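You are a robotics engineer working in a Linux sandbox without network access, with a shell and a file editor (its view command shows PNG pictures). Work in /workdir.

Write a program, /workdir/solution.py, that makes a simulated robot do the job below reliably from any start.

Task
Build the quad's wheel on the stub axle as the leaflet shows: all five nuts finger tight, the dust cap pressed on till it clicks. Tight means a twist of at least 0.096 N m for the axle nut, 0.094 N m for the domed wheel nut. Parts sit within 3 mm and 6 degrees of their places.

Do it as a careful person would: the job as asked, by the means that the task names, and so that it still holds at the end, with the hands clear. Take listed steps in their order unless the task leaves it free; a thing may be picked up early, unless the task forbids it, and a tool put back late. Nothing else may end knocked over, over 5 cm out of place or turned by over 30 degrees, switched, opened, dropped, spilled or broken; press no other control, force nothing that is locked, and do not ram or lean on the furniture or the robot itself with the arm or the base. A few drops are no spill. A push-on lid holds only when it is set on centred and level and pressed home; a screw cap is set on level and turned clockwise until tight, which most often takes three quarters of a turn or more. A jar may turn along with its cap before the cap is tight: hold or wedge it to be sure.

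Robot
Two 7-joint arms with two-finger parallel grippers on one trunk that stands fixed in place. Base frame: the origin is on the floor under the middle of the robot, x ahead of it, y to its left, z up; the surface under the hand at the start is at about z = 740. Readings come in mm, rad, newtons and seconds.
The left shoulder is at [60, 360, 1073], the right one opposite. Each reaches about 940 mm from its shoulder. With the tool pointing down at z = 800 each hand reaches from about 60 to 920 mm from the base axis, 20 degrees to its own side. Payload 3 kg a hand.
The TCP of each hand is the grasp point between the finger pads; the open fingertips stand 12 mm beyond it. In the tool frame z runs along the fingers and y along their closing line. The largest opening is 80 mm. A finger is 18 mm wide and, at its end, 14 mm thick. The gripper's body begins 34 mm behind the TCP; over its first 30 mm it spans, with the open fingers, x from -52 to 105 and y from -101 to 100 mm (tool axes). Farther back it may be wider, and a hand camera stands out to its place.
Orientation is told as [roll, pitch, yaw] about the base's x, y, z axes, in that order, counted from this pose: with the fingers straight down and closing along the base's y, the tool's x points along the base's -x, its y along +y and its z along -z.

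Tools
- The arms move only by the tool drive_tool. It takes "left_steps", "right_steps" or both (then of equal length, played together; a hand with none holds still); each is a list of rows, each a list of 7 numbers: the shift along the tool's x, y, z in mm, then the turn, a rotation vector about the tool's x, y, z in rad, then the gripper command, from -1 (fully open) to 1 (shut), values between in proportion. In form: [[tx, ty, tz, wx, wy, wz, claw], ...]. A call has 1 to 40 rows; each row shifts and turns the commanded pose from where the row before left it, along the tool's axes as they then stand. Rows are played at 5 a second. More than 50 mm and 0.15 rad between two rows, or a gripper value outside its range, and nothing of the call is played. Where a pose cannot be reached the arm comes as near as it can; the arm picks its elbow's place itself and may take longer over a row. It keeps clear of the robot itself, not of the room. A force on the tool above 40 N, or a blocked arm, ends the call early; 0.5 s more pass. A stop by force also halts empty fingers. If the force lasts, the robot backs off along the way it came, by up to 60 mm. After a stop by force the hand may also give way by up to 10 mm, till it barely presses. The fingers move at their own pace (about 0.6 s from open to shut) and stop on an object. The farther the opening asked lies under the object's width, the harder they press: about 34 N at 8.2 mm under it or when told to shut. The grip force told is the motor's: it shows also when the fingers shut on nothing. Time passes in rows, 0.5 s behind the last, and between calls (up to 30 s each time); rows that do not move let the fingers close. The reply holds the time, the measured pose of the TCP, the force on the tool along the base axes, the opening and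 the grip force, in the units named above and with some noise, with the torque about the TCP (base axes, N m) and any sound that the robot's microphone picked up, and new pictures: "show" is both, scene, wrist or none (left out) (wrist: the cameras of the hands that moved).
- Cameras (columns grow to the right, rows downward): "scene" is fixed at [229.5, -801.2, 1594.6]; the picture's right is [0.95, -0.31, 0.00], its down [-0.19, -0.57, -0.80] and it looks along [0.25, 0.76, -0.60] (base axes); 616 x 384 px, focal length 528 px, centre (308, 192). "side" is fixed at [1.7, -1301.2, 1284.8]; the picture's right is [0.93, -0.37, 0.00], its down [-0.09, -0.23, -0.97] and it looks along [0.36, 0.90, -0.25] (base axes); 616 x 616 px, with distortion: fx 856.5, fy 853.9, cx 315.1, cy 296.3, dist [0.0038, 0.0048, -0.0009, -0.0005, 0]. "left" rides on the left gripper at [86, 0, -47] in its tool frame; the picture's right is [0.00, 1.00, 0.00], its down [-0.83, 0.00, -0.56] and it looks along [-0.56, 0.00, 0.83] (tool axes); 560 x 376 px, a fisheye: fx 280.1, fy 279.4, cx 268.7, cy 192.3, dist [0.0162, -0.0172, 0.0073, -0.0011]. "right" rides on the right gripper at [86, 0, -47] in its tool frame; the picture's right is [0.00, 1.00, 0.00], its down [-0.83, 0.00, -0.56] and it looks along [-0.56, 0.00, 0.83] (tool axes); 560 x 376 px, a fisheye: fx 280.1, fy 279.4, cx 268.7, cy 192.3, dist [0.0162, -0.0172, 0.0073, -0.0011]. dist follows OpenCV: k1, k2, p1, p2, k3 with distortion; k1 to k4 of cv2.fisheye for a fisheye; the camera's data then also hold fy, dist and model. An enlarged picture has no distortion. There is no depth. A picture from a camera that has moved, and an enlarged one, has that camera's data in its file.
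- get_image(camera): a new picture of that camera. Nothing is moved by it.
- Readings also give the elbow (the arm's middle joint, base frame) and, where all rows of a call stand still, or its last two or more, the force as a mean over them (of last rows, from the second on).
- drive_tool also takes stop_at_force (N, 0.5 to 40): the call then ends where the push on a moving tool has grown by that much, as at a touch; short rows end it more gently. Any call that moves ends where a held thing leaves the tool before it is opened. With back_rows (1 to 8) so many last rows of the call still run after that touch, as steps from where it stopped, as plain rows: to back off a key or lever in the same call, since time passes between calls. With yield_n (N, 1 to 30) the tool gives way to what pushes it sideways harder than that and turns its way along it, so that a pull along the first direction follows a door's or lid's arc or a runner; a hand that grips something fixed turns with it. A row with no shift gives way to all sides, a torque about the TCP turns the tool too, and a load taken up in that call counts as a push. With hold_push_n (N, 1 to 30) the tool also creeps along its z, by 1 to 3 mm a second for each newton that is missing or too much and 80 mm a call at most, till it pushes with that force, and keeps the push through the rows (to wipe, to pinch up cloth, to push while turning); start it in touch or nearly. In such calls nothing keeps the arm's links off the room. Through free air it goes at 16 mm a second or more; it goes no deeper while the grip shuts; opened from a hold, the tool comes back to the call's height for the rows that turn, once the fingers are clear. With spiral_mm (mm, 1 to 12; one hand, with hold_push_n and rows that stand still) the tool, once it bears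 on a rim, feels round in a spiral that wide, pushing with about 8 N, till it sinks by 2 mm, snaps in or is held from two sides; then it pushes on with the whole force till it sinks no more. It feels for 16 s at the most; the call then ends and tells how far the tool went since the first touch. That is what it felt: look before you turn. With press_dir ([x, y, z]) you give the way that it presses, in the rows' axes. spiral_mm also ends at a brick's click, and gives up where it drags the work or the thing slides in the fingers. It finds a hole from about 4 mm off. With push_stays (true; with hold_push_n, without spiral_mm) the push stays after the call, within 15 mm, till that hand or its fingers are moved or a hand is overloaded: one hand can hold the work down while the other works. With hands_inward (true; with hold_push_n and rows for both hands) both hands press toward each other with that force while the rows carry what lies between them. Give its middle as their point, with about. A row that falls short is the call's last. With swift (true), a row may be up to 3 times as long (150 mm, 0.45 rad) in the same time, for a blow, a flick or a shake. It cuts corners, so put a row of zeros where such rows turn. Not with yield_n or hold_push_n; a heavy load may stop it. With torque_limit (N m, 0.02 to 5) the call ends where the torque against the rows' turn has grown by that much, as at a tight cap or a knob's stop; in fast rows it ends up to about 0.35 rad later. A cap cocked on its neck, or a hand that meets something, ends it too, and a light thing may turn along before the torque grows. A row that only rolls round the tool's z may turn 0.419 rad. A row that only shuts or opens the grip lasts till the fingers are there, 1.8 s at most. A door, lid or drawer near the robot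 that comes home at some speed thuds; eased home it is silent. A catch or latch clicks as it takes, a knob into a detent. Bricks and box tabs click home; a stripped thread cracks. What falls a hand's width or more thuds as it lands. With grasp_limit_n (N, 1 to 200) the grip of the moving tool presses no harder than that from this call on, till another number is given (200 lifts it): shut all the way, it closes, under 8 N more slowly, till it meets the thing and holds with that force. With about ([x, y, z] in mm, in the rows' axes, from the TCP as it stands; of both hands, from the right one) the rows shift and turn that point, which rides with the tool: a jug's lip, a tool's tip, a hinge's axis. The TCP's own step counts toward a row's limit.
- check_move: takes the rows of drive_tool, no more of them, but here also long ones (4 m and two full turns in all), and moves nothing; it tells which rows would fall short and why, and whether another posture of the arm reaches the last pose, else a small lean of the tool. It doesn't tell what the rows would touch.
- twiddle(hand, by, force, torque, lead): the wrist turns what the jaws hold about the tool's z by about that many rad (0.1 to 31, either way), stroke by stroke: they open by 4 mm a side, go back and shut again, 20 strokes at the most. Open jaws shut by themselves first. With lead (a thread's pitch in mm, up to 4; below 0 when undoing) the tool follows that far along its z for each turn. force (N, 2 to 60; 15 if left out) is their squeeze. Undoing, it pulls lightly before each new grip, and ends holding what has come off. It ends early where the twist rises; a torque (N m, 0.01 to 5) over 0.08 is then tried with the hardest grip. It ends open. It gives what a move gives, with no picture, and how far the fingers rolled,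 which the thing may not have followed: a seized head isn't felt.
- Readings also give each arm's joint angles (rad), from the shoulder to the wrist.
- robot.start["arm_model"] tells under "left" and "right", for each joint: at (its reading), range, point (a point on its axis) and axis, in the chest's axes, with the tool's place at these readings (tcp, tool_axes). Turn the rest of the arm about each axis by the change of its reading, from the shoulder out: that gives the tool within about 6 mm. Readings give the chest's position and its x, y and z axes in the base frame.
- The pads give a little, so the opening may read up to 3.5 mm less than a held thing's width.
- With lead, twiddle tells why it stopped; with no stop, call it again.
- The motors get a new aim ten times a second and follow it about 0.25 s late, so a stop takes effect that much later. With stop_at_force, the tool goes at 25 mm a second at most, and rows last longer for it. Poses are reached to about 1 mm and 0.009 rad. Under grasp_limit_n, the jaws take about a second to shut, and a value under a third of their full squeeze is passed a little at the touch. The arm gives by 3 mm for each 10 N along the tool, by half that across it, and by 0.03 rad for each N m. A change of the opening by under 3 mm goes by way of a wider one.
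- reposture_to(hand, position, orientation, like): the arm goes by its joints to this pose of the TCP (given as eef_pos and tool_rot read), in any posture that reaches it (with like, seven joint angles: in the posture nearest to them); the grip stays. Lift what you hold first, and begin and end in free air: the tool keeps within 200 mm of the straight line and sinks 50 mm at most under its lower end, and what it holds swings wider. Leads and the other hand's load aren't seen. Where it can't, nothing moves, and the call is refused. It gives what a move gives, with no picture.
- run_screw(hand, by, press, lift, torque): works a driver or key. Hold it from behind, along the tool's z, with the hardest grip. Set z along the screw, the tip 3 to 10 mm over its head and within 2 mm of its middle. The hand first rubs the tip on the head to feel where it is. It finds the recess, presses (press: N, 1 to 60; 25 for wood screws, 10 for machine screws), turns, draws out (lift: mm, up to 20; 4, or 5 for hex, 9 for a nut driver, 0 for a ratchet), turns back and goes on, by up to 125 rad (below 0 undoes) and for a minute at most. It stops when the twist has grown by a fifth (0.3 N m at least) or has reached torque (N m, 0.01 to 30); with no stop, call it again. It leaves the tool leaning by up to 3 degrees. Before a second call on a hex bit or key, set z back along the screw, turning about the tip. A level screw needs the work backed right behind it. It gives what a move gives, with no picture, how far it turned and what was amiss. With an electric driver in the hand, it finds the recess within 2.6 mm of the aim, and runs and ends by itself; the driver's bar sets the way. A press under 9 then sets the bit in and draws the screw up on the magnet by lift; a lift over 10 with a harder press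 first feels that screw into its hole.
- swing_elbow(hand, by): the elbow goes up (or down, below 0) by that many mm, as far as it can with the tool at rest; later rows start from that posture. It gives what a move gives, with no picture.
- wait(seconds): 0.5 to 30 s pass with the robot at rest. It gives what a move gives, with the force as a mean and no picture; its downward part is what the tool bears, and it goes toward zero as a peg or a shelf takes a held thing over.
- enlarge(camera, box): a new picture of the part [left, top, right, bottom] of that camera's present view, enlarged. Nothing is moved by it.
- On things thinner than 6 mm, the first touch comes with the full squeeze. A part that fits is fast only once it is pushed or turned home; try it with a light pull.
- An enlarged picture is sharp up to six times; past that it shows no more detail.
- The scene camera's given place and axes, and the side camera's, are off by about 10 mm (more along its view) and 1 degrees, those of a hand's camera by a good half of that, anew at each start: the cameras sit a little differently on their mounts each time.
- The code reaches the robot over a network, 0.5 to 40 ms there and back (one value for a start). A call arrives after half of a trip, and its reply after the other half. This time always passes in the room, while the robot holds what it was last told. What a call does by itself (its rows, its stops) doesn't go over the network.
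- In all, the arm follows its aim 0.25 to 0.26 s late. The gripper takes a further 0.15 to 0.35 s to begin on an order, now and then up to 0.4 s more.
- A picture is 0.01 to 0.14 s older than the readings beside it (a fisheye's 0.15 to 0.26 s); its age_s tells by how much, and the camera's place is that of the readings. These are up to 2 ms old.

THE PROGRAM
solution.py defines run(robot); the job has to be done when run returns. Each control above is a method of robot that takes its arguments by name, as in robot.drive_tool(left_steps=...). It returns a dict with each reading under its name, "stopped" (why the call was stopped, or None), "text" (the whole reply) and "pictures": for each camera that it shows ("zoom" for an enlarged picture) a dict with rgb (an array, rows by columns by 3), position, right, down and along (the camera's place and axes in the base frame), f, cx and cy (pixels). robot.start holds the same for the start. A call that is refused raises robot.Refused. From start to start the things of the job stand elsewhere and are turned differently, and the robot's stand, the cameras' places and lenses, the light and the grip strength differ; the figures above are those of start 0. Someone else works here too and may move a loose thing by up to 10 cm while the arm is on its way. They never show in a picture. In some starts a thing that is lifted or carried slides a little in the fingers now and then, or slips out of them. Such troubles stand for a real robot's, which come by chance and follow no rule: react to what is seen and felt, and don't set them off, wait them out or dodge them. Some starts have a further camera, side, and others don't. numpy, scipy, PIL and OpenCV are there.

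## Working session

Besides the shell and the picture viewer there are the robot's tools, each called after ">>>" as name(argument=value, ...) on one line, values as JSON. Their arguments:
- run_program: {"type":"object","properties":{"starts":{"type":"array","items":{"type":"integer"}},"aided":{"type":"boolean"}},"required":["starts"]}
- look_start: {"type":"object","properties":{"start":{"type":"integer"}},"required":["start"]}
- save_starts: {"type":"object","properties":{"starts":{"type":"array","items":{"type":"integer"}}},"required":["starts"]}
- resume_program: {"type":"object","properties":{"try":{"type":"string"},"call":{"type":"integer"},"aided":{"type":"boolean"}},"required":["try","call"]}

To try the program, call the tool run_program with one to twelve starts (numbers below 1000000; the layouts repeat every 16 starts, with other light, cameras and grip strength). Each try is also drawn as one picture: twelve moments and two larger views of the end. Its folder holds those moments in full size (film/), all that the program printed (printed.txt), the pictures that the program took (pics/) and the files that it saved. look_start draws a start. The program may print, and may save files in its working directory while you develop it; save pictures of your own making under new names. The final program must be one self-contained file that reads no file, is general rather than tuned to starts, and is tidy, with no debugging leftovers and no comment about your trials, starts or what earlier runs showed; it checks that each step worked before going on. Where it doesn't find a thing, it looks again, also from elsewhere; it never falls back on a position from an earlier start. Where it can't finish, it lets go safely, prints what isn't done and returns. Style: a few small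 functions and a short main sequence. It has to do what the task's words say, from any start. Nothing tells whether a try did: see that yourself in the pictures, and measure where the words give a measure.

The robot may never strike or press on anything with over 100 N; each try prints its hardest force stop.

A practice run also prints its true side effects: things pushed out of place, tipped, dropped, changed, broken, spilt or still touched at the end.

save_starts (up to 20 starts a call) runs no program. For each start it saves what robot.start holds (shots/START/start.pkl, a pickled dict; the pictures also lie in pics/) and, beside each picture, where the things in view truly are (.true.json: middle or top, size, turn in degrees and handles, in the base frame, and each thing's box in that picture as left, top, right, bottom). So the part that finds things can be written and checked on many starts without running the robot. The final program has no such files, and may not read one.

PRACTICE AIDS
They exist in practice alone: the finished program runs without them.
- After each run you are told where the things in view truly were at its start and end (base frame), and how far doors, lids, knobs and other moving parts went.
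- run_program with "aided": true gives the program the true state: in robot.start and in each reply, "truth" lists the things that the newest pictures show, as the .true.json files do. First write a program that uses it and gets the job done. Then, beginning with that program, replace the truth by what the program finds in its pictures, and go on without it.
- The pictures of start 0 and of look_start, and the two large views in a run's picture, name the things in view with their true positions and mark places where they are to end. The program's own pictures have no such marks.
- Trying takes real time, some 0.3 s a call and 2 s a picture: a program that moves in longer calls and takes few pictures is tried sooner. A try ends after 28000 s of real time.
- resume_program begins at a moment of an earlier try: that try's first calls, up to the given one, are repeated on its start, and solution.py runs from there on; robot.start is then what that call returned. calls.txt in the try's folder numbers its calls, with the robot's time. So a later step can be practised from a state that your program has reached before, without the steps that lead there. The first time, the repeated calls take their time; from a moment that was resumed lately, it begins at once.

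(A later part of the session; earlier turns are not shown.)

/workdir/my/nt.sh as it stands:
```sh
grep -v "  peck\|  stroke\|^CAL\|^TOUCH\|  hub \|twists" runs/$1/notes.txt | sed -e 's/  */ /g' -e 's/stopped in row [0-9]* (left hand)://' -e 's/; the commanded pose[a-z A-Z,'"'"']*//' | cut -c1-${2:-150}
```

```bash
cd /workdir; sh my/nt.sh 025_start3 190; cat runs/025_start3/printed.txt | cut -c1-300
```

```text
110 survey: missing []
148 hover brass collar left [535.69 206.83] [-0.3 -0.46] 0.97 gap 19.5 lean 0.0 [('s collar', [536.0, 207.0], 0.0, 136.0, 0)]
167 held brass collar [-0.82 -0.07 0. ] 0.0 0.95 w 21.0 [688.71 194.61 104.9 ] [([689.0, 195.0], 105.0, 0)]
194 sunk [-0.48 -0.02 1. ] [-0.7 0. 0.3]
200 inspect brass collar [-0.29 0. 0.11] 0.85 [('s collar', [688.0, 195.0], 20.0, 135.0, 0)]
209 hover wheel bearing left [512.51 409.28] [-1. -0.35] 0.95 gap 31.7 lean 0.0 [(' bearing', [513.0, 410.0], 0.0, -174.0, 0)]
227 held wheel bearing [ 0.46 -0.15 0. ] 0.0 0.78 w 30.6 [688.47 194.78 105.6 ] [([689.0, 195.0], 105.0, 0)]
281 sunk [-0.95 0.18 -2.3 ] [ 2.9 -0.2 -1.1]
287 inspect wheel bearing [ 0.15 0.05 -0.66] 0.84 [('s collar', [688.0, 195.0], 20.0, 135.0, 0), (' bearing', [688.0, 195.0], 28.0, 177.0, 0)]
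295 hover distance tube left [527.44 268.44] [0.07 0.26] 0.91 gap 37.4 lean 0.0 [('nce tube', [527.0, 268.0], 0.0, 161.0, 0)]
311 held distance tube [-0.04 -0.28 0. ] 0.0 0.75 w 17.1 [689.12 193.69 105.8 ] [([689.0, 194.0], 106.0, 0)]
332 sunk [-0.06 -0.01 1.7 ] [ 4.7 -1.4 -0.8]
339 inspect distance tube [ 0.12 0.15 -0.67] 0.77 [('nce tube', [688.0, 196.0], 38.0, 162.0, 0), (' bearing', [688.0, 195.0], 28.0, 177.0, 0)]
348 hover lower rim half left [825.71 74.88] [-0.49 -1.87] 0.07 gap 19.6 lean 0.25 []
348 TROUBLE the lower rim half is no longer where it was seen [829.1 75.1 803.7]
386 survey: missing ['tyre']
423 hover dust cap left [701.96 76.85] [-0.92 0.13] 0.91 gap 17.0 lean 0.0 [('dust cap', [702.0, 77.0], 0.0, 89.0, 0)]
457 hover domed nut right [577.57 150.56] [0.22 0.57] 0.88 gap 29.0 lean 0.0 [('heel nut', [577.0, 150.0], 0.0, -106.0, 0)]
472 TROUBLE the domed nut slipped out of the fingers [ 360.2 420.4 1090. ]
512 survey: missing ['domed nut']
553 hover wheel hub right [ 800.62 -132.49] [-2.68 0.84] 0.7 gap 14.4 lean 0.0 [('heel hub', [803.0, -133.0], 0.0, 176.0, 0)]
553 TROUBLE the wheel hub is no longer where it was seen [ 359.9 419.9 1089.7]
593 survey: missing ['domed nut']
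629 hover wheel hub right [ 802.41 -132.88] [-0.74 0.3 ] 0.86 gap 15.3 lean 0.0 [('heel hub', [803.0, -133.0], 0.0, 176.0, 0)]
667 hover wheel hub left [548.86 268.29] [-0.01 0.21] 0.88 gap 24.5 lean 0.0 [('heel hub', [549.0, 268.0], 0.0, -149.0, 0)]
684 held wheel hub [ 0.48 -0.25 -0. ] -0.01 0.87 w 40.4 [688.4 196.63 105.9 ] [([688.0, 197.0], 106.0, 0)]
701 sunk [-0.55 0.21 -0. ] [-0.2 0.1 -1.8]
710 inspect wheel hub [-0.05 0.06 -0.33] 0.88 [(' bearing', [688.0, 195.0], 28.0, 175.0, 0), ('heel hub', [688.0, 194.0], 28.0, -135.0, 0)]
721 hover wheel bearing left [ 577.81 -156.61] [-0.53 0.29] 0.93 gap 26.0 lean 0.0 [(' bearing', [578.0, -157.0], 0.0, -164.0, 0)]
738 held wheel bearing [-1.48 0.06 -0. ] 0.0 0.69 w 31.0 [685.97 195.78 106.2 ] [([686.0, 195.0], 107.0, 0)]
747 sunk [ 0.49 -0.19 -0.4 ] [-0.5 0.4 -0.6]
755 inspect wheel bearing [-0.05 0.26 -0.57] 0.64 [(' bearing', [688.0, 195.0], 58.0, -146.0, 0), ('heel hub', [688.0, 195.0], 28.0, -135.0, 0)]
767 hover axle nut left [568.9 396.47] [-0.2 0.13] 0.91 gap 8.5 lean 0.0 [('axle nut', [569.0, 396.0], 0.0, 100.0, 0)]
794 held axle nut [-0.24 -0.04 -0. ] 0.01 0.95 w 16.2 [688.99 197.4 106.9 ] [([689.0, 197.0], 107.0, 0)]
798 sunk [-0.02 0.28 -0.2 ] [-1.2 0.5 -2. ]
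802 first 76.3 -5.24 [-5.3 -0.3 2.2] 
900 inspect axle nut [-0.15 0.11 0.08] 0.96 [('heel hub', [688.0, 195.0], 28.0, -129.0, 0), ('axle nut', [688.0, 195.0], 68.0, 1.0, 0)]
909 hover lower rim half left [817.66 143.7 ] [-0.26 -0.42] 0.88 gap 12.2 lean 0.0 [('rim half', [818.0, 144.0], 0.0, -98.0, 180)]
926 held lower rim half [0.73 0.04 0. ] -0.01 0.89 w 14.1 [687.85 195.5 105.2 ] [([688.0, 196.0], 105.0, 180)]
936 sunk [0.92 0.87 0. ] [-0.8 -0.6 -0.8]
942 inspect lower rim half [-0.17 -0.82 0.4 ] 0.77 [('rim half', [688.0, 194.0], 43.0, -129.0, 180), ('axle nut', [688.0, 195.0], 68.0, 1.0, 0)]
952 hover tyre left [736.23 382.32] [0.18 0.27] 0.89 gap 19.9 lean 0.0 [('bly tyre', [736.0, 382.0], 0.0, 157.0, 0)]
976 held tyre [-0.12 -0.31 -0. ] 0.0 0.88 w 75.0 [688.56 195.42 103.2 ] [([688.0, 196.0], 103.0, 0)]
990 sunk [-0.17 0.7 -0.1 ] [0.3 1.5 0. ]
996 inspect tyre [-0.47 0.33 0.36] 0.7 [('bly tyre', [688.0, 196.0], 36.0, 133.0, 0), ('axle nut', [688.0, 195.0], 68.0, 1.0, 0)]
1005 hover upper rim half left [658.49 -38.11] [-0.48 -0.68] 0.86 gap 15.4 lean 0.0 [('rim half', [659.0, -37.0], 0.0, -96.0, 0)]
1026 held upper rim half [-0.6 -0.18 -0. ] -0.0 0.68 w 68.9 [690.16 195.61 106.1 ] [([690.0, 196.0], 105.0, 1)]
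1034 sunk [-0.15 0.42 0. ] [-1. -0.6 0.2]
1040 inspect upper rim half [-0.53 0.58 0.84] 0.81 [('bly tyre', [688.0, 196.0], 36.0, 133.0, 0), ('axle nut', [688.0, 195.0], 68.0, 1.0, 0)]
1050 hover domed nut left [495.22 41.43] [-0.14 0.22] 0.88 gap 27.0 lean 0.0 [('heel nut', [495.0, 42.0], 0.0, 151.0, 0)]
1071 held domed nut [-0.27 -0.01 0. ] -0.02 0.88 w 12.3 [722.55 201.9 102.6 ] [([723.0, 202.0], 103.0, 0)]
1076 sunk [0.39 0.25 0.2 ] [-0.8 -0.2 0.8]
1080 first 74.1 -5.24 [-2.1 -1. 4.1] 
1483 TROUBLE the domed nut did not come tight [719.8 195.8 840. ]
1518 survey: missing ['domed nut']
1529 inspect domed nut [ 0.07 -0.11 -0.12] 0.95 [('heel nut', [720.0, 193.0], 68.0, -122.0, 0)]
1548 sunk [ 0.46 -0.12 -7.12] [0.3 0.7 1.4]
1549 first 67.5 -0.17 [-1. 0. 0.]  the torque grew by the amount asked
2073 TROUBLE the domed nut did not come tight [720.1 192.9 839.9]
2112 survey: missing ['domed nut']
2124 inspect domed nut [ 0.17 -0.01 -0.23] 0.9 [('heel nut', [720.0, 188.0], 68.0, -128.0, 0)]
2136 sunk [-0.19 0.04 -7.23] [ 0.1 0. -0.3]
2137 first 67.8 -0.1 [-0.3 1. -0.7]  the torque grew by the amount asked
2167 inspect domed nut [ 0.06 -0.03 -0.5 ] 0.92 [('heel nut', [719.0, 184.0], 68.0, -141.0, 0)]
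2176 hover domed nut left [511.06 125.12] [ 0.06 -0.23] 0.94 gap 26.6 lean 0.0 [('heel nut', [511.0, 125.0], 0.0, -87.0, 0)]
2195 held domed nut [-0.25 -0.15 -0. ] 0.01 0.92 w 12.2 [657.53 207.5 103.8 ] [([657.0, 207.0], 104.0, 0)]
2200 sunk [-0.14 -0.04 0.5 ] [ 0. 0.2 -0.2]
2205 first 74.3 -5.24 [-2.5 -0.3 2.8] 
2359 inspect domed nut [ 0.07 0.11 -0.26] 0.92 [('heel nut', [660.0, 212.0], 68.0, -31.0, 0)]
2359 TROUBLE no hand can get at the domed nut [717.9 245.6 893.1]
2396 survey: missing []
2410 hover domed nut left [ 706.97 -154.47] [ 0.06 -0.13] 0.96 gap 13.3 lean 0.25 [('heel nut', [707.0, -154.0], 0.0, -157.0, 0)]
2440 hover domed nut left [ 664.07 -118.85] [-0.23 0.36] 0.81 gap 37.0 lean 0.0 [('heel nut', [664.0, -119.0], 0.0, -155.0, 0)]
2462 held domed nut [ 0.28 -0.1 0. ] 0.04 0.9 w 12.5 [705.5 223.62 107.8 ] [([706.0, 223.0], 108.0, 0)]
2470 sunk [-0.11 0.02 0.7 ] [ 0.3 1.5 -0.8]
2474 first 74.3 -5.25 [1. 1.6 2.7] 
width 9.1
2665 TROUBLE the fingers missed the domed nut stops so far: 9, the hardest at 52 N [679.9 211.9 838.9]
2701 survey: missing ['domed nut']
2712 inspect domed nut [0.3 0.03 0.16] 0.91 [('heel nut', [681.0, 228.0], 68.0, 6.0, 0)]
2724 sunk [ 0.49 -0.22 -6.84] [ 1. -0.2 1.4]
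2725 first 67.6 -0.14 [ 0.3 -0.1 1.3] stops so far: 9, the hardest at 52 N |  the torque grew by the amount a
2762 inspect domed nut [-0.22 -0.11 -0. ] 0.88 [('heel nut', [686.0, 227.0], 68.0, -5.0, 0)]
2762 TROUBLE no domed nut was found stops so far: 9, the hardest at 52 N [746.5 211.5 888.4]
2797 survey: missing ['domed nut']
2811 inspect domed nut [ 1.14 -0.1 0.41] 0.38 []
2817 inspect domed nut [-0.07 0.79 4.55] 0.48 []
2817 TROUBLE the domed nut is not to be seen on the wheel stops so far: 9, the hardest at 52 N [745.5 194.8 889.8]
2854 survey: missing ['domed nut']
2866 inspect domed nut [ 1.19 0.04 -0.08] 0.39 []
2873 inspect domed nut [-0.27 0.32 5.47] 0.51 []
2873 TROUBLE the domed nut is not to be seen on the wheel stops so far: 9, the hardest at 52 N [748.9 197.5 887.9]
2912 survey: missing ['domed nut']
2925 inspect domed nut [ 1.64 -0.22 -0.15] 0.39 []
2931 inspect domed nut [-0.58 -3.49 0.58] 0.57 []
2931 TROUBLE the domed nut is not to be seen on the wheel stops so far: 9, the hardest at 52 N [750. 195.4 889.1]
2967 survey: missing ['domed nut']
2981 inspect domed nut [ 2.28 -1.66 -1.79] 0.37 []
2987 inspect domed nut [ 0.15 -0.25 0.23] 0.46 []
2987 TROUBLE the domed nut is not to be seen on the wheel stops so far: 9, the hardest at 52 N [748.2 195.7 890. ]
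Stopped: the domed nut is not to be seen on the wheel. Not fitted: 1 dust cap, 1 domed nut
t 2995.2
```

```bash
cd /workdir; awk '$1>=1076 && $1<=1490 || /twists/' runs/025_start3/notes.txt | sed -e 's/  */ /g' | cut -c1-230 | head -60
```

```text
 twists [-0.04, 0.1, 0.13, 0.16, 0.2, 0.16, 0.26] w 16.5 z 74.5 F [-7.5 2.7 4. ]
1076 sunk [0.39 0.25 0.2 ] [-0.8 -0.2 0.8]
1080 first 74.1 -5.24 [-2.1 -1. 4.1] 
1092 stroke [0.19 0.08 0.2 ] 89.0 -5.24 12.7 -0.01 [ 1.6 0. -0.3] 
1101 stroke [ 0.09 -0.22 -0.8 ] 88.7 -5.25 12.7 -0.01 [-2. -1.9 0.5] 
1110 stroke [-0.41 1.38 -0.4 ] 88.7 -5.24 12.6 0.03 [-3. -2.7 -0.9] 
1120 stroke [-0.41 -0.52 0.2 ] 88.7 -3.78 12.6 0.0 [ 1.3 -0.4 -0.2] stopped in row 10 (left hand): the torque grew by 
 twists [0.02, -0.01, 0.0, 0.01, 0.01, 0.02, 0.0, 0.0, -0.03, 0.0, 0.0, -0.01, 0.05, -0.02, 0.01, 0.0, 0.03, 0.01, 0.02, 0.0, 0.0, 0.04, 0.02, 0.01] w 12.1 z 88.3 F [0.8 1.8 0.5]
1154 stroke [-0.51 -0.82 -0.8 ] 88.7 -0.86 13.0 0.07 [-0.1 -0.4 0.9] stopped in row 3 (left hand): the torque grew by t
 twists [0.04, 0.01, -0.01, -0.02, 0.0, -0.03, -0.01, -0.02, 0.01, 0.01, 0.0, 0.04, 0.0, 0.02, -0.01, 0.04, -0.02, -0.01, -0.02, 0.0, -0.05, -0.01, 0.01, 0.03] w 12.4 z 88.2 F [ 1.3 1.3 -0.4]
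1189 stroke [-0.01 0.28 -0.8 ] 88.7 -2.47 13.9 0.01 [-0.9 1.1 -0.1] stopped in row 7 (left hand): the torque grew by t
 twists [-0.07, -0.03, 0.01, 0.0, -0.04, 0.0, 0.01, -0.01, -0.01, 0.03, -0.02, -0.01, 0.01, 0.02, 0.03, -0.02, 0.04, -0.02, 0.03, -0.01, 0.01, -0.01, 0.01, 0.0] w 12.3 z 88.4 F [0.6 0.2 0.6]
1223 stroke [ 0.39 -0.22 -0.6 ] 88.7 -5.25 12.8 0.0 [ 0.1 -2.2 0.5] 
1232 stroke [ 0.59 -0.22 -0.6 ] 88.7 -3.34 12.8 0.01 [-2.3 -2. 1.8] stopped in row 10 (left hand): the torque grew by 
 twists [0.08, 0.08, 0.12, 0.1, 0.13, 0.15, 0.16, 0.14, 0.14, 0.14, 0.16, 0.13, 0.14, 0.16, 0.15, 0.13, 0.15, 0.15, 0.12, 0.14, 0.13, 0.13, 0.11, 0.12] w 13.4 z 88.2 F [-1. -3.2 -0.4]
1267 stroke [ 2.29 -0.12 -0.1 ] 88.7 -0.57 12.6 0.05 [ 0.9 -0.1 -0.2] stopped in row 3 (left hand): the torque grew by t
 twists [0.17, 0.19, 0.18, 0.2, 0.15, 0.21, 0.14, 0.12, 0.12, 0.2, 0.15, 0.12, 0.11, 0.12, 0.08, 0.12, 0.09, 0.08, 0.05, 0.02, 0.02, 0.0, 0.02, -0.01] w 12.7 z 87.8 F [-1.6 -1. 0.4]
1307 stroke [0.69 0.68 0.5 ] 88.7 -0.55 12.7 0.05 [-0.6 -2. 0.3] stopped in row 3 (left hand): the torque grew by t
 twists [0.13, 0.22, 0.21, 0.14, 0.19, 0.2, 0.21, 0.19, 0.18, 0.19, 0.17, 0.15, 0.16, 0.08, 0.11, 0.13, 0.13, 0.09, 0.06, 0.06, 0.05, 0.04, -0.01, 0.0] w 13.2 z 88.2 F [-0.7 -1.3 0.4]
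1342 stroke [ 0.69 -0.32 0.3 ] 88.7 -0.66 13.3 0.05 [ 0.2 -0.8 -0.3] stopped in row 3 (left hand): the torque grew by t
 twists [0.09, 0.12, 0.18, 0.18, 0.18, 0.17, 0.09, 0.16, 0.12, 0.16, 0.15, 0.16, 0.1, 0.08, 0.08, 0.1, 0.05, 0.03, 0.01, 0.05, 0.03, -0.02, 0.01, -0.02] w 13.3 z 88.6 F [-1. -0.3 -0.1]
1377 stroke [ 1.19 -0.32 2.2 ] 88.7 -0.74 11.7 -0.04 [ 0.1 -0.9 1.7] stopped in row 4 (left hand): the torque grew by t
 twists [0.11, 0.17, 0.22, 0.17, 0.11, 0.12, 0.14, 0.11, 0.07, 0.08, 0.1, 0.07, 0.07, 0.08, 0.07, 0.05, 0.06, 0.0, 0.03, 0.02, 0.02, 0.01, 0.02, -0.04] w 12.6 z 86.9 F [-1.2 -0.7 -0.4]
1413 stroke [-1.21 -0.72 -0.9 ] 88.7 -0.4 12.8 0.01 [-0.4 0.1 1.6] stopped in row 3 (left hand): the torque grew by t
 twists [-0.03, -0.03, 0.06, 0.08, 0.07, 0.09, 0.1, 0.14, 0.18, 0.16, 0.2, 0.21, 0.19, 0.14, 0.17, 0.2, 0.18, 0.18, 0.17, 0.15, 0.12, 0.13, 0.06, 0.1] w 14.1 z 88.2 F [-1.5 -1.9 -0.3]
1450 stroke [ 0.19 -2.12 -0.3 ] 88.7 -0.64 12.5 0.06 [ 2.3 -1.9 -0.1] stopped in row 3 (left hand): the torque grew by t
 twists [0.08, 0.1, 0.13, 0.11, 0.13, 0.13, 0.13, 0.11, 0.12, 0.15, 0.13, 0.13, 0.11, 0.18, 0.17, 0.16, 0.15, 0.2, 0.18, 0.14, 0.17, 0.21, 0.15, 0.12] w 13.0 z 87.8 F [ 2.4 -5.1 2.1]
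1483 TROUBLE the domed nut did not come tight [719.8 195.8 840. ]
 twists [0.07, 0.16, 0.15, 0.12, 0.16, 0.12, 0.13, 0.1, 0.08, 0.07, 0.1, 0.07, 0.09, 0.05, 0.03, 0.05, 0.02, -0.01, -0.01, 0.0, 0.0, -0.11, -0.04, -0.05] w 12.6 z 88.3 F [1.4 1.9 2.5]
 twists [0.13, 0.08, 0.12, 0.12, 0.17, 0.17, 0.16, 0.21, 0.16, 0.15, 0.13, 0.19, 0.16, 0.11, 0.16, 0.13, 0.1, 0.11, 0.09, 0.09, 0.08, 0.03, 0.04, 0.04] w 13.7 z 88.4 F [-1. -1.1 0.2]
 twists [0.17, 0.14, 0.18, 0.2, 0.23, 0.15, 0.14, 0.19, 0.12, 0.19, 0.13, 0.12, 0.14, 0.11, 0.15, 0.1, 0.09, 0.1, 0.06, 0.05, 0.05, 0.02, 0.04, 0.01] w 13.6 z 88.2 F [-0.4 -0.8 0. ]
 twists [0.04, 0.08, 0.11, 0.1, 0.09, 0.08, 0.1, 0.07, 0.15, 0.07, 0.07, 0.07, 0.05, 0.01, 0.06, 0.0, 0.01, -0.01, 0.0, -0.04, -0.01, -0.02, -0.02, 0.0] w 12.8 z 87.9 F [ 2.1 -0.9 1.7]
 twists [0.15, 0.17, 0.14, 0.15, 0.17, 0.17, 0.12, 0.1, 0.13, 0.17, 0.08, 0.09, 0.09, 0.07, 0.12, 0.09, 0.05, 0.05, 0.04, 0.05, 0.01, 0.0, 0.01, -0.11] w 13.2 z 88.7 F [0.8 1. 1.7]
 twists [0.15, 0.1, 0.16, 0.18, 0.21, 0.18, 0.23, 0.16, 0.15, 0.14, 0.14, 0.14, 0.1, 0.13, 0.12, 0.11, 0.06, 0.07, 0.06, 0.0, 0.02, -0.02, 0.04, -0.01] w 13.3 z 87.8 F [-2.8 0. -0.3]
 twists [0.13, 0.17, 0.14, 0.19, 0.15, 0.15, 0.19, 0.18, 0.13, 0.14, 0.13, 0.13, 0.12, 0.07, 0.08, 0.07, 0.06, 0.04, 0.04, 0.03, 0.0, -0.01, -0.02, -0.07] w 13.2 z 88.2 F [-0.1 -0.1 0.4]
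 twists [0.1, 0.18, 0.21, 0.17, 0.2, 0.18, 0.17, 0.21, 0.2, 0.15, 0.17, 0.19, 0.13, 0.14, 0.12, 0.07, 0.04, 0.06, 0.08, 0.05, 0.02, 0.03, 0.02, 0.04] w 13.5 z 88.4 F [-1.7 -1. -0.3]
 twists [0.09, 0.13, 0.19, 0.19, 0.17, 0.17, 0.17, 0.19, 0.18, 0.18, 0.17, 0.14, 0.12, 0.14, 0.08, 0.12, 0.09, 0.07, 0.08, 0.03, 0.06, 0.03, -0.01, 0.05] w 13.4 z 87.7 F [ 0.2 -0.5 3.1]
 twists [0.11, 0.17, 0.14, 0.13, 0.13, 0.18, 0.13, 0.15, 0.11, 0.09, 0.09, 0.05, 0.08, 0.03, 0.05, 0.0, 0.0, 0.01, -0.04, -0.05, -0.02, -0.04, -0.03, -0.08] w 12.5 z 88.3 F [0.3 1.1 2.2]
 twists [0.1, 0.14, 0.18, 0.2, 0.14, 0.19, 0.18, 0.22, 0.2, 0.18, 0.17, 0.18, 0.11, 0.08, 0.11, 0.1, 0.05, 0.08, 0.04, 0.08, 0.0, 0.01, 0.01, 0.03] w 13.7 z 87.8 F [-0.3 -1. 3.4]
 twists [0.06, 0.14, 0.18, 0.22, 0.18, 0.22, 0.19, 0.22, 0.18, 0.17, 0.11, 0.15, 0.13, 0.11, 0.11, 0.09, 0.09, 0.11, 0.07, 0.05, 0.07, 0.03, 0.04, 0.0] w 13.6 z 88.2 F [-1.9 -0.9 -0.3]
 twists [0.12, 0.11, 0.18, 0.14, 0.2, 0.16, 0.12, 0.13, 0.16, 0.09, 0.11, 0.13, 0.09, 0.08, 0.07, 0.04, 0.08, 0.02, 0.03, 0.04, -0.01, 0.01, -0.02, -0.04] w 13.4 z 87.9 F [-0.7 -0.8 0.6]
 twists [0.11, 0.13, 0.17, 0.21, 0.17, 0.2, 0.13, 0.19, 0.18, 0.14, 0.16, 0.17, 0.12, 0.1, 0.13, 0.12, 0.11, 0.11, 0.06, 0.08, 0.05, 0.0, 0.02, 0.01] w 13.6 z 87.9 F [-0.8 -0.2 3.1]
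 twists [0.17, 0.21, 0.19, 0.23, 0.18, 0.16, 0.21, 0.25] w 13.3 z 89.0 F [ 5. -9.1 -0.3]
 twists [0.01, 0.0, 0.03, 0.0, 0.01, -0.03, 0.02, -0.02, 0.02, 0.04, 0.06, 0.02, 0.05, 0.06, 0.04, 0.06, -0.01, 0.05, 0.0, 0.08, 0.04, 0.04, 0.08, 0.0] w 12.4 z 87.7 F [0. 0.3 3. ]
 twists [0.07, 0.11, 0.14, 0.12, 0.07, 0.12, 0.14, 0.14, 0.14, 0.15, 0.19, 0.17, 0.2, 0.14, 0.18, 0.18, 0.11, 0.15, 0.15, 0.15, 0.18, 0.14, 0.12, 0.07] w 13.6 z 88.4 F [ 4.9 1.8 -0.3]
 twists [0.26] w 12.6 z 88.6 F [-6.4 15.5 6.7]
 twists [0.05, 0.05, 0.07, 0.09, 0.1, 0.11, 0.09, 0.15, 0.13, 0.16, 0.16, 0.14, 0.16, 0.21, 0.15, 0.13, 0.15, 0.2, 0.18, 0.18, 0.15, 0.2, 0.17, 0.14] w 12.4 z 88.5 F [ 6.3 -0.8 1.4]
 twists [0.04, 0.08, 0.08, 0.08, 0.07, 0.05, 0.1, 0.03, 0.03, 0.03, 0.0, 0.02, 0.01, -0.01, -0.01, -0.01, -0.03, 0.0, -0.09, -0.08, -0.06, 0.0, 0.04, 0.08] w 12.6 z 87.9 F [ 3.1 -0.2 0.4]
 twists [0.13, 0.16, 0.16, 0.17, 0.15, 0.17, 0.13, 0.13, 0.11, 0.11, 0.12, 0.14, 0.12, 0.11, 0.13, 0.0, -0.03] w 0.0 z 88.0 F [-1.5 1.9 -0.1]
 twists [0.2, 0.28] w 13.4 z 88.4 F [ 8.6 12.3 2.9]
```

```bash
cd /workdir; sh my/nt.sh 025_start12 170 | grep -v "hover\|held\|sunk"; echo; sh my/nt.sh 025_start8 190
```

```text
108 survey: missing []
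181 inspect brass collar [0.08 0.34 0.04] 0.81 []
230 inspect wheel bearing [ 0.23 0.02 -0.89] 0.83 []
300 inspect distance tube [-0.03 0.16 -0.64] 0.87 []
478 inspect wheel hub [-0.02 0.02 -0.5 ] 0.89 []
521 inspect wheel bearing [-0.31 0.23 -0.51] 0.69 []
556 first 76.1 -5.24 [-0.8 -3.7 2.2] 
650 inspect axle nut [-0.1 0.15 0.3 ] 0.99 []
697 inspect lower rim half [ 0.8 -0.48 -0.13] 0.75 [('rim half', [589.0, 295.0], 43.0, -45.0, 180), ('axle nut', [588.0, 295.0], 68.0, -51.0, 0)]
755 inspect tyre [-0.18 0.79 0.38] 0.72 [('bly tyre', [587.0, 296.0], 36.0, -126.0, 0), ('axle nut', [588.0, 295.0], 68.0, -51.0, 0)]
794 inspect upper rim half [-0.5 1.07 0.53] 0.88 [('bly tyre', [587.0, 296.0], 36.0, -126.0, 0), ('axle nut', [588.0, 295.0], 68.0, -51.0, 0)]
835 first 73.8 -5.25 [-0.8 0.6 3.6] 
961 inspect domed nut [-0.46 0.02 0.17] 0.86 [('heel nut', [620.0, 290.0], 68.0, -28.0, 0)]
1002 first 73.9 -5.25 [-0.6 1.2 2.5] 
1327 inspect domed nut [-0.02 -0.08 -0.23] 0.96 [('heel nut', [557.0, 307.0], 68.0, 98.0, 0)]
1360 first 74.4 -5.25 [-0.7 0.1 3.9] 
1494 inspect domed nut [ 0.63 -0.28 -0.28] 0.82 [('heel nut', [604.0, 324.0], 68.0, -84.0, 0)]
1571 first 74.2 -5.25 [-0.1 -1.1 3.2] 
1825 inspect domed nut [-0.7 -1.05 -0.49] 0.44 []
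1832 inspect domed nut [-1.17 -1.92 1.14] 0.53 []
1876 press [ 1.6 -0.4 -0.3] [-0.5 0. 1.6] heard: snap |  the force on th snap
1888 TROUBLE the dust cap is not to be seen on the wheel [646.8 303.5 889.8]
1926 survey: missing ['dust cap']
1939 inspect dust cap [ 0.75 -0.45 -0.53] 0.81 [('axle nut', [588.0, 295.0], 68.0, -51.0, 0), ('dust cap', [589.0, 295.0], 68.0, -12.0, 0)]
1947 press [ 1.2 -0.8 -0.4] [ 0.4 -1.2 1.4]  the force on the tool changed snap
1954 inspect dust cap [ 0.05 -0.27 -0.31] 0.79 [('axle nut', [588.0, 295.0], 68.0, -51.0, 0), ('dust cap', [589.0, 295.0], 68.0, -12.0, 0)]

98 survey: missing []
136 hover brass collar left [632.55 -51.43] [0.35 0.09] 0.96 gap 12.0 lean 0.0 [('s collar', [632.0, -51.0], 0.0, -155.0, 0)]
153 held brass collar [-0.71 0.04 -0. ] 0.0 0.99 w 20.5 [737.14 245.2 104.7 ] [([737.0, 245.0], 105.0, 1)]
166 sunk [-0.11 0.26 -0.7 ] [-0.4 0.1 -0.5]
172 inspect brass collar [ 0.35 0.21 -0.06] 0.82 [('s collar', [738.0, 245.0], 20.0, -131.0, 0)]
181 hover wheel bearing left [ 685.89 -104.46] [0.1 0.18] 0.93 gap 16.6 lean 0.0 [(' bearing', [686.0, -104.0], 0.0, -117.0, 0)]
193 held wheel bearing [0.17 0.03 0. ] 0.0 0.83 w 30.5 [737.67 245.93 105.2 ] [([738.0, 246.0], 105.0, 0)]
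208 sunk [-0.29 -0.18 -0.9 ] [-0.9 0.2 -0.1]
214 inspect wheel bearing [ 0.08 0.04 -1.18] 0.8 [('s collar', [738.0, 245.0], 20.0, -131.0, 0), (' bearing', [738.0, 245.0], 28.0, -90.0, 0)]
222 hover distance tube left [890.66 300.42] [-0. 0.58] 0.94 gap 29.6 lean 0.25 [('nce tube', [891.0, 300.0], 0.0, 119.0, 0)]
255 hover distance tube left [831.12 326.19] [-0.19 0.25] 0.94 gap 15.4 lean 0.0 [('nce tube', [832.0, 326.0], 0.0, 122.0, 0)]
269 held distance tube [-1.17 0.09 0. ] 0.0 0.64 w 16.6 [739.16 245.21 105.8 ] [([740.0, 245.0], 106.0, 0)]
283 sunk [-0.85 0.27 -0.1 ] [-0.8 -1.4 -0.5]
290 inspect distance tube [ 0.22 0.33 -1.27] 0.84 [('nce tube', [738.0, 245.0], 38.0, 115.0, 0), (' bearing', [738.0, 245.0], 28.0, -90.0, 0)]
298 hover wheel bearing left [898.03 176.22] [-0.49 0.08] 0.98 gap 9.8 lean 0.5 [(' bearing', [899.0, 176.0], 0.0, -129.0, 0)]
330 hover dust cap left [606.16 226.31] [-0.11 -0.01] 0.87 gap 20.7 lean 0.0 [('dust cap', [606.0, 226.0], 0.0, 109.0, 0)]
350 TROUBLE there is no free spot for the lower rim half [578.6 -25.4 793.2]
387 survey: missing []
387 TROUBLE there is no free spot for the lower rim half [ 737.9 244.8 1019.4]
446 survey: missing []
446 TROUBLE there is no free spot for the lower rim half [ 737.4 245.4 1019.7]
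509 survey: missing []
509 TROUBLE there is no free spot for the lower rim half [ 737.5 244.6 1019.7]
565 survey: missing []
565 TROUBLE there is no free spot for the lower rim half [ 737.9 244.5 1019.7]
```

```bash
cd /workdir; grep -l twiddle runs/*/calls.txt; grep -h twiddle runs/*/calls.txt | cut -c1-260 | head -20; grep -H "slipped\|has slid" runs/*/notes.txt runs/*/printed.txt | cut -c1-200; ls my; cat my/cc.py
```

```text
runs/010_start0/calls.txt
runs/018_start0/calls.txt
runs/021_start0/calls.txt
187 248.6 s twiddle
189 276.9 s twiddle
191 305.2 s twiddle
312 488.4 s twiddle
314 516.5 s twiddle
316 544.9 s twiddle
318 587.8 s twiddle
320 616.6 s twiddle
322 645.6 s twiddle
324 675.4 s twiddle
326 716.9 s twiddle
328 746.9 s twiddle
448 915.4 s twiddle
450 943.7 s twiddle
452 972.0 s twiddle
454 1000.0 s twiddle
456 1028.1 s twiddle
458 1055.9 s twiddle
460 1090.5 s twiddle
462 1118.9 s twiddle
runs/022_start8/notes.txt:133 TROUBLE the brass collar slipped out of the fingers heard: thud
runs/024_start1/notes.txt:148 TROUBLE the brass collar slipped out of the fingers stopped in row 3 (left hand): the held thing left the tool; the commanded pose is now the measured one [536.  245.4 85
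runs/025_start1/notes.txt:458 TROUBLE the wheel hub slipped out of the fingers stopped in row 4 (left hand): the held thing left the tool; the commanded pose is now the measured one [611.1 -84.3 893. 
runs/025_start1/notes.txt:635 TROUBLE the axle nut has slid in the fingers  [537.6 245.5 862.9]
runs/025_start3/notes.txt:472 TROUBLE the domed nut slipped out of the fingers  [ 360.2  420.4 1090. ]
cal0.py
cal1.py
cal2.py
cal3.pkl
cal3.py
cal4.py
cal5.py
cal_full.npy
cal_s0.npy
cc.py
cl.py
core1.py
dev.py
el.py
elb.py
err.py
geo.py
geo2.py
geo3.py
iz.py
iz2.py
lay.py
ld.py
lib0.py
m1.png
m2.png
mont.py
nt.sh
ov.py
r1.py
r2.py
rs.py
show1.py
steps1.py
sub.py
sv1.py
sv2.py
sv3.py
sv4.py
t1.py
t10.py
t11.py
t12.py
t2.py
t3.py
t4.py
t5.py
t6.py
t7.py
t8.py
t9.py
vis0.py
import pickle,sys,numpy as np
np.set_printoptions(precision=1,suppress=True,linewidth=200)
C=pickle.load(open(f'/workdir/runs/{sys.argv[1]}/calls.pkl','rb')); t0,t1=float(sys.argv[2]),float(sys.argv[3]); st=int(sys.argv[4]) if len(sys.argv)>4 else 1
for i,(k,a,tag,r,ex) in enumerate(C):
    if t0<=r['t']<=t1 and i%st==0:
        side='right' if 'right_steps' in a or a.get('hand')=='right' else 'left'
        s=a.get(side+'_steps'); o={x:y for x,y in a.items() if 'steps' not in x}
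        print(f"{r['t']:.1f}",side[0],(s[0],s[1][:6],round(s[1][6]/s[0],2)) if s else k,o or '',np.array(r[side+'_eef_pos'])-[0,0,752],np.round(r[side+'_tool_rot'],2).tolist(),'w',r[side+'_width'],'g',r[side+'_gripper_force'],'F',r[side+'_ft_force'],'T',r[side+'_wrist_torque'][2],ex[:110])
```

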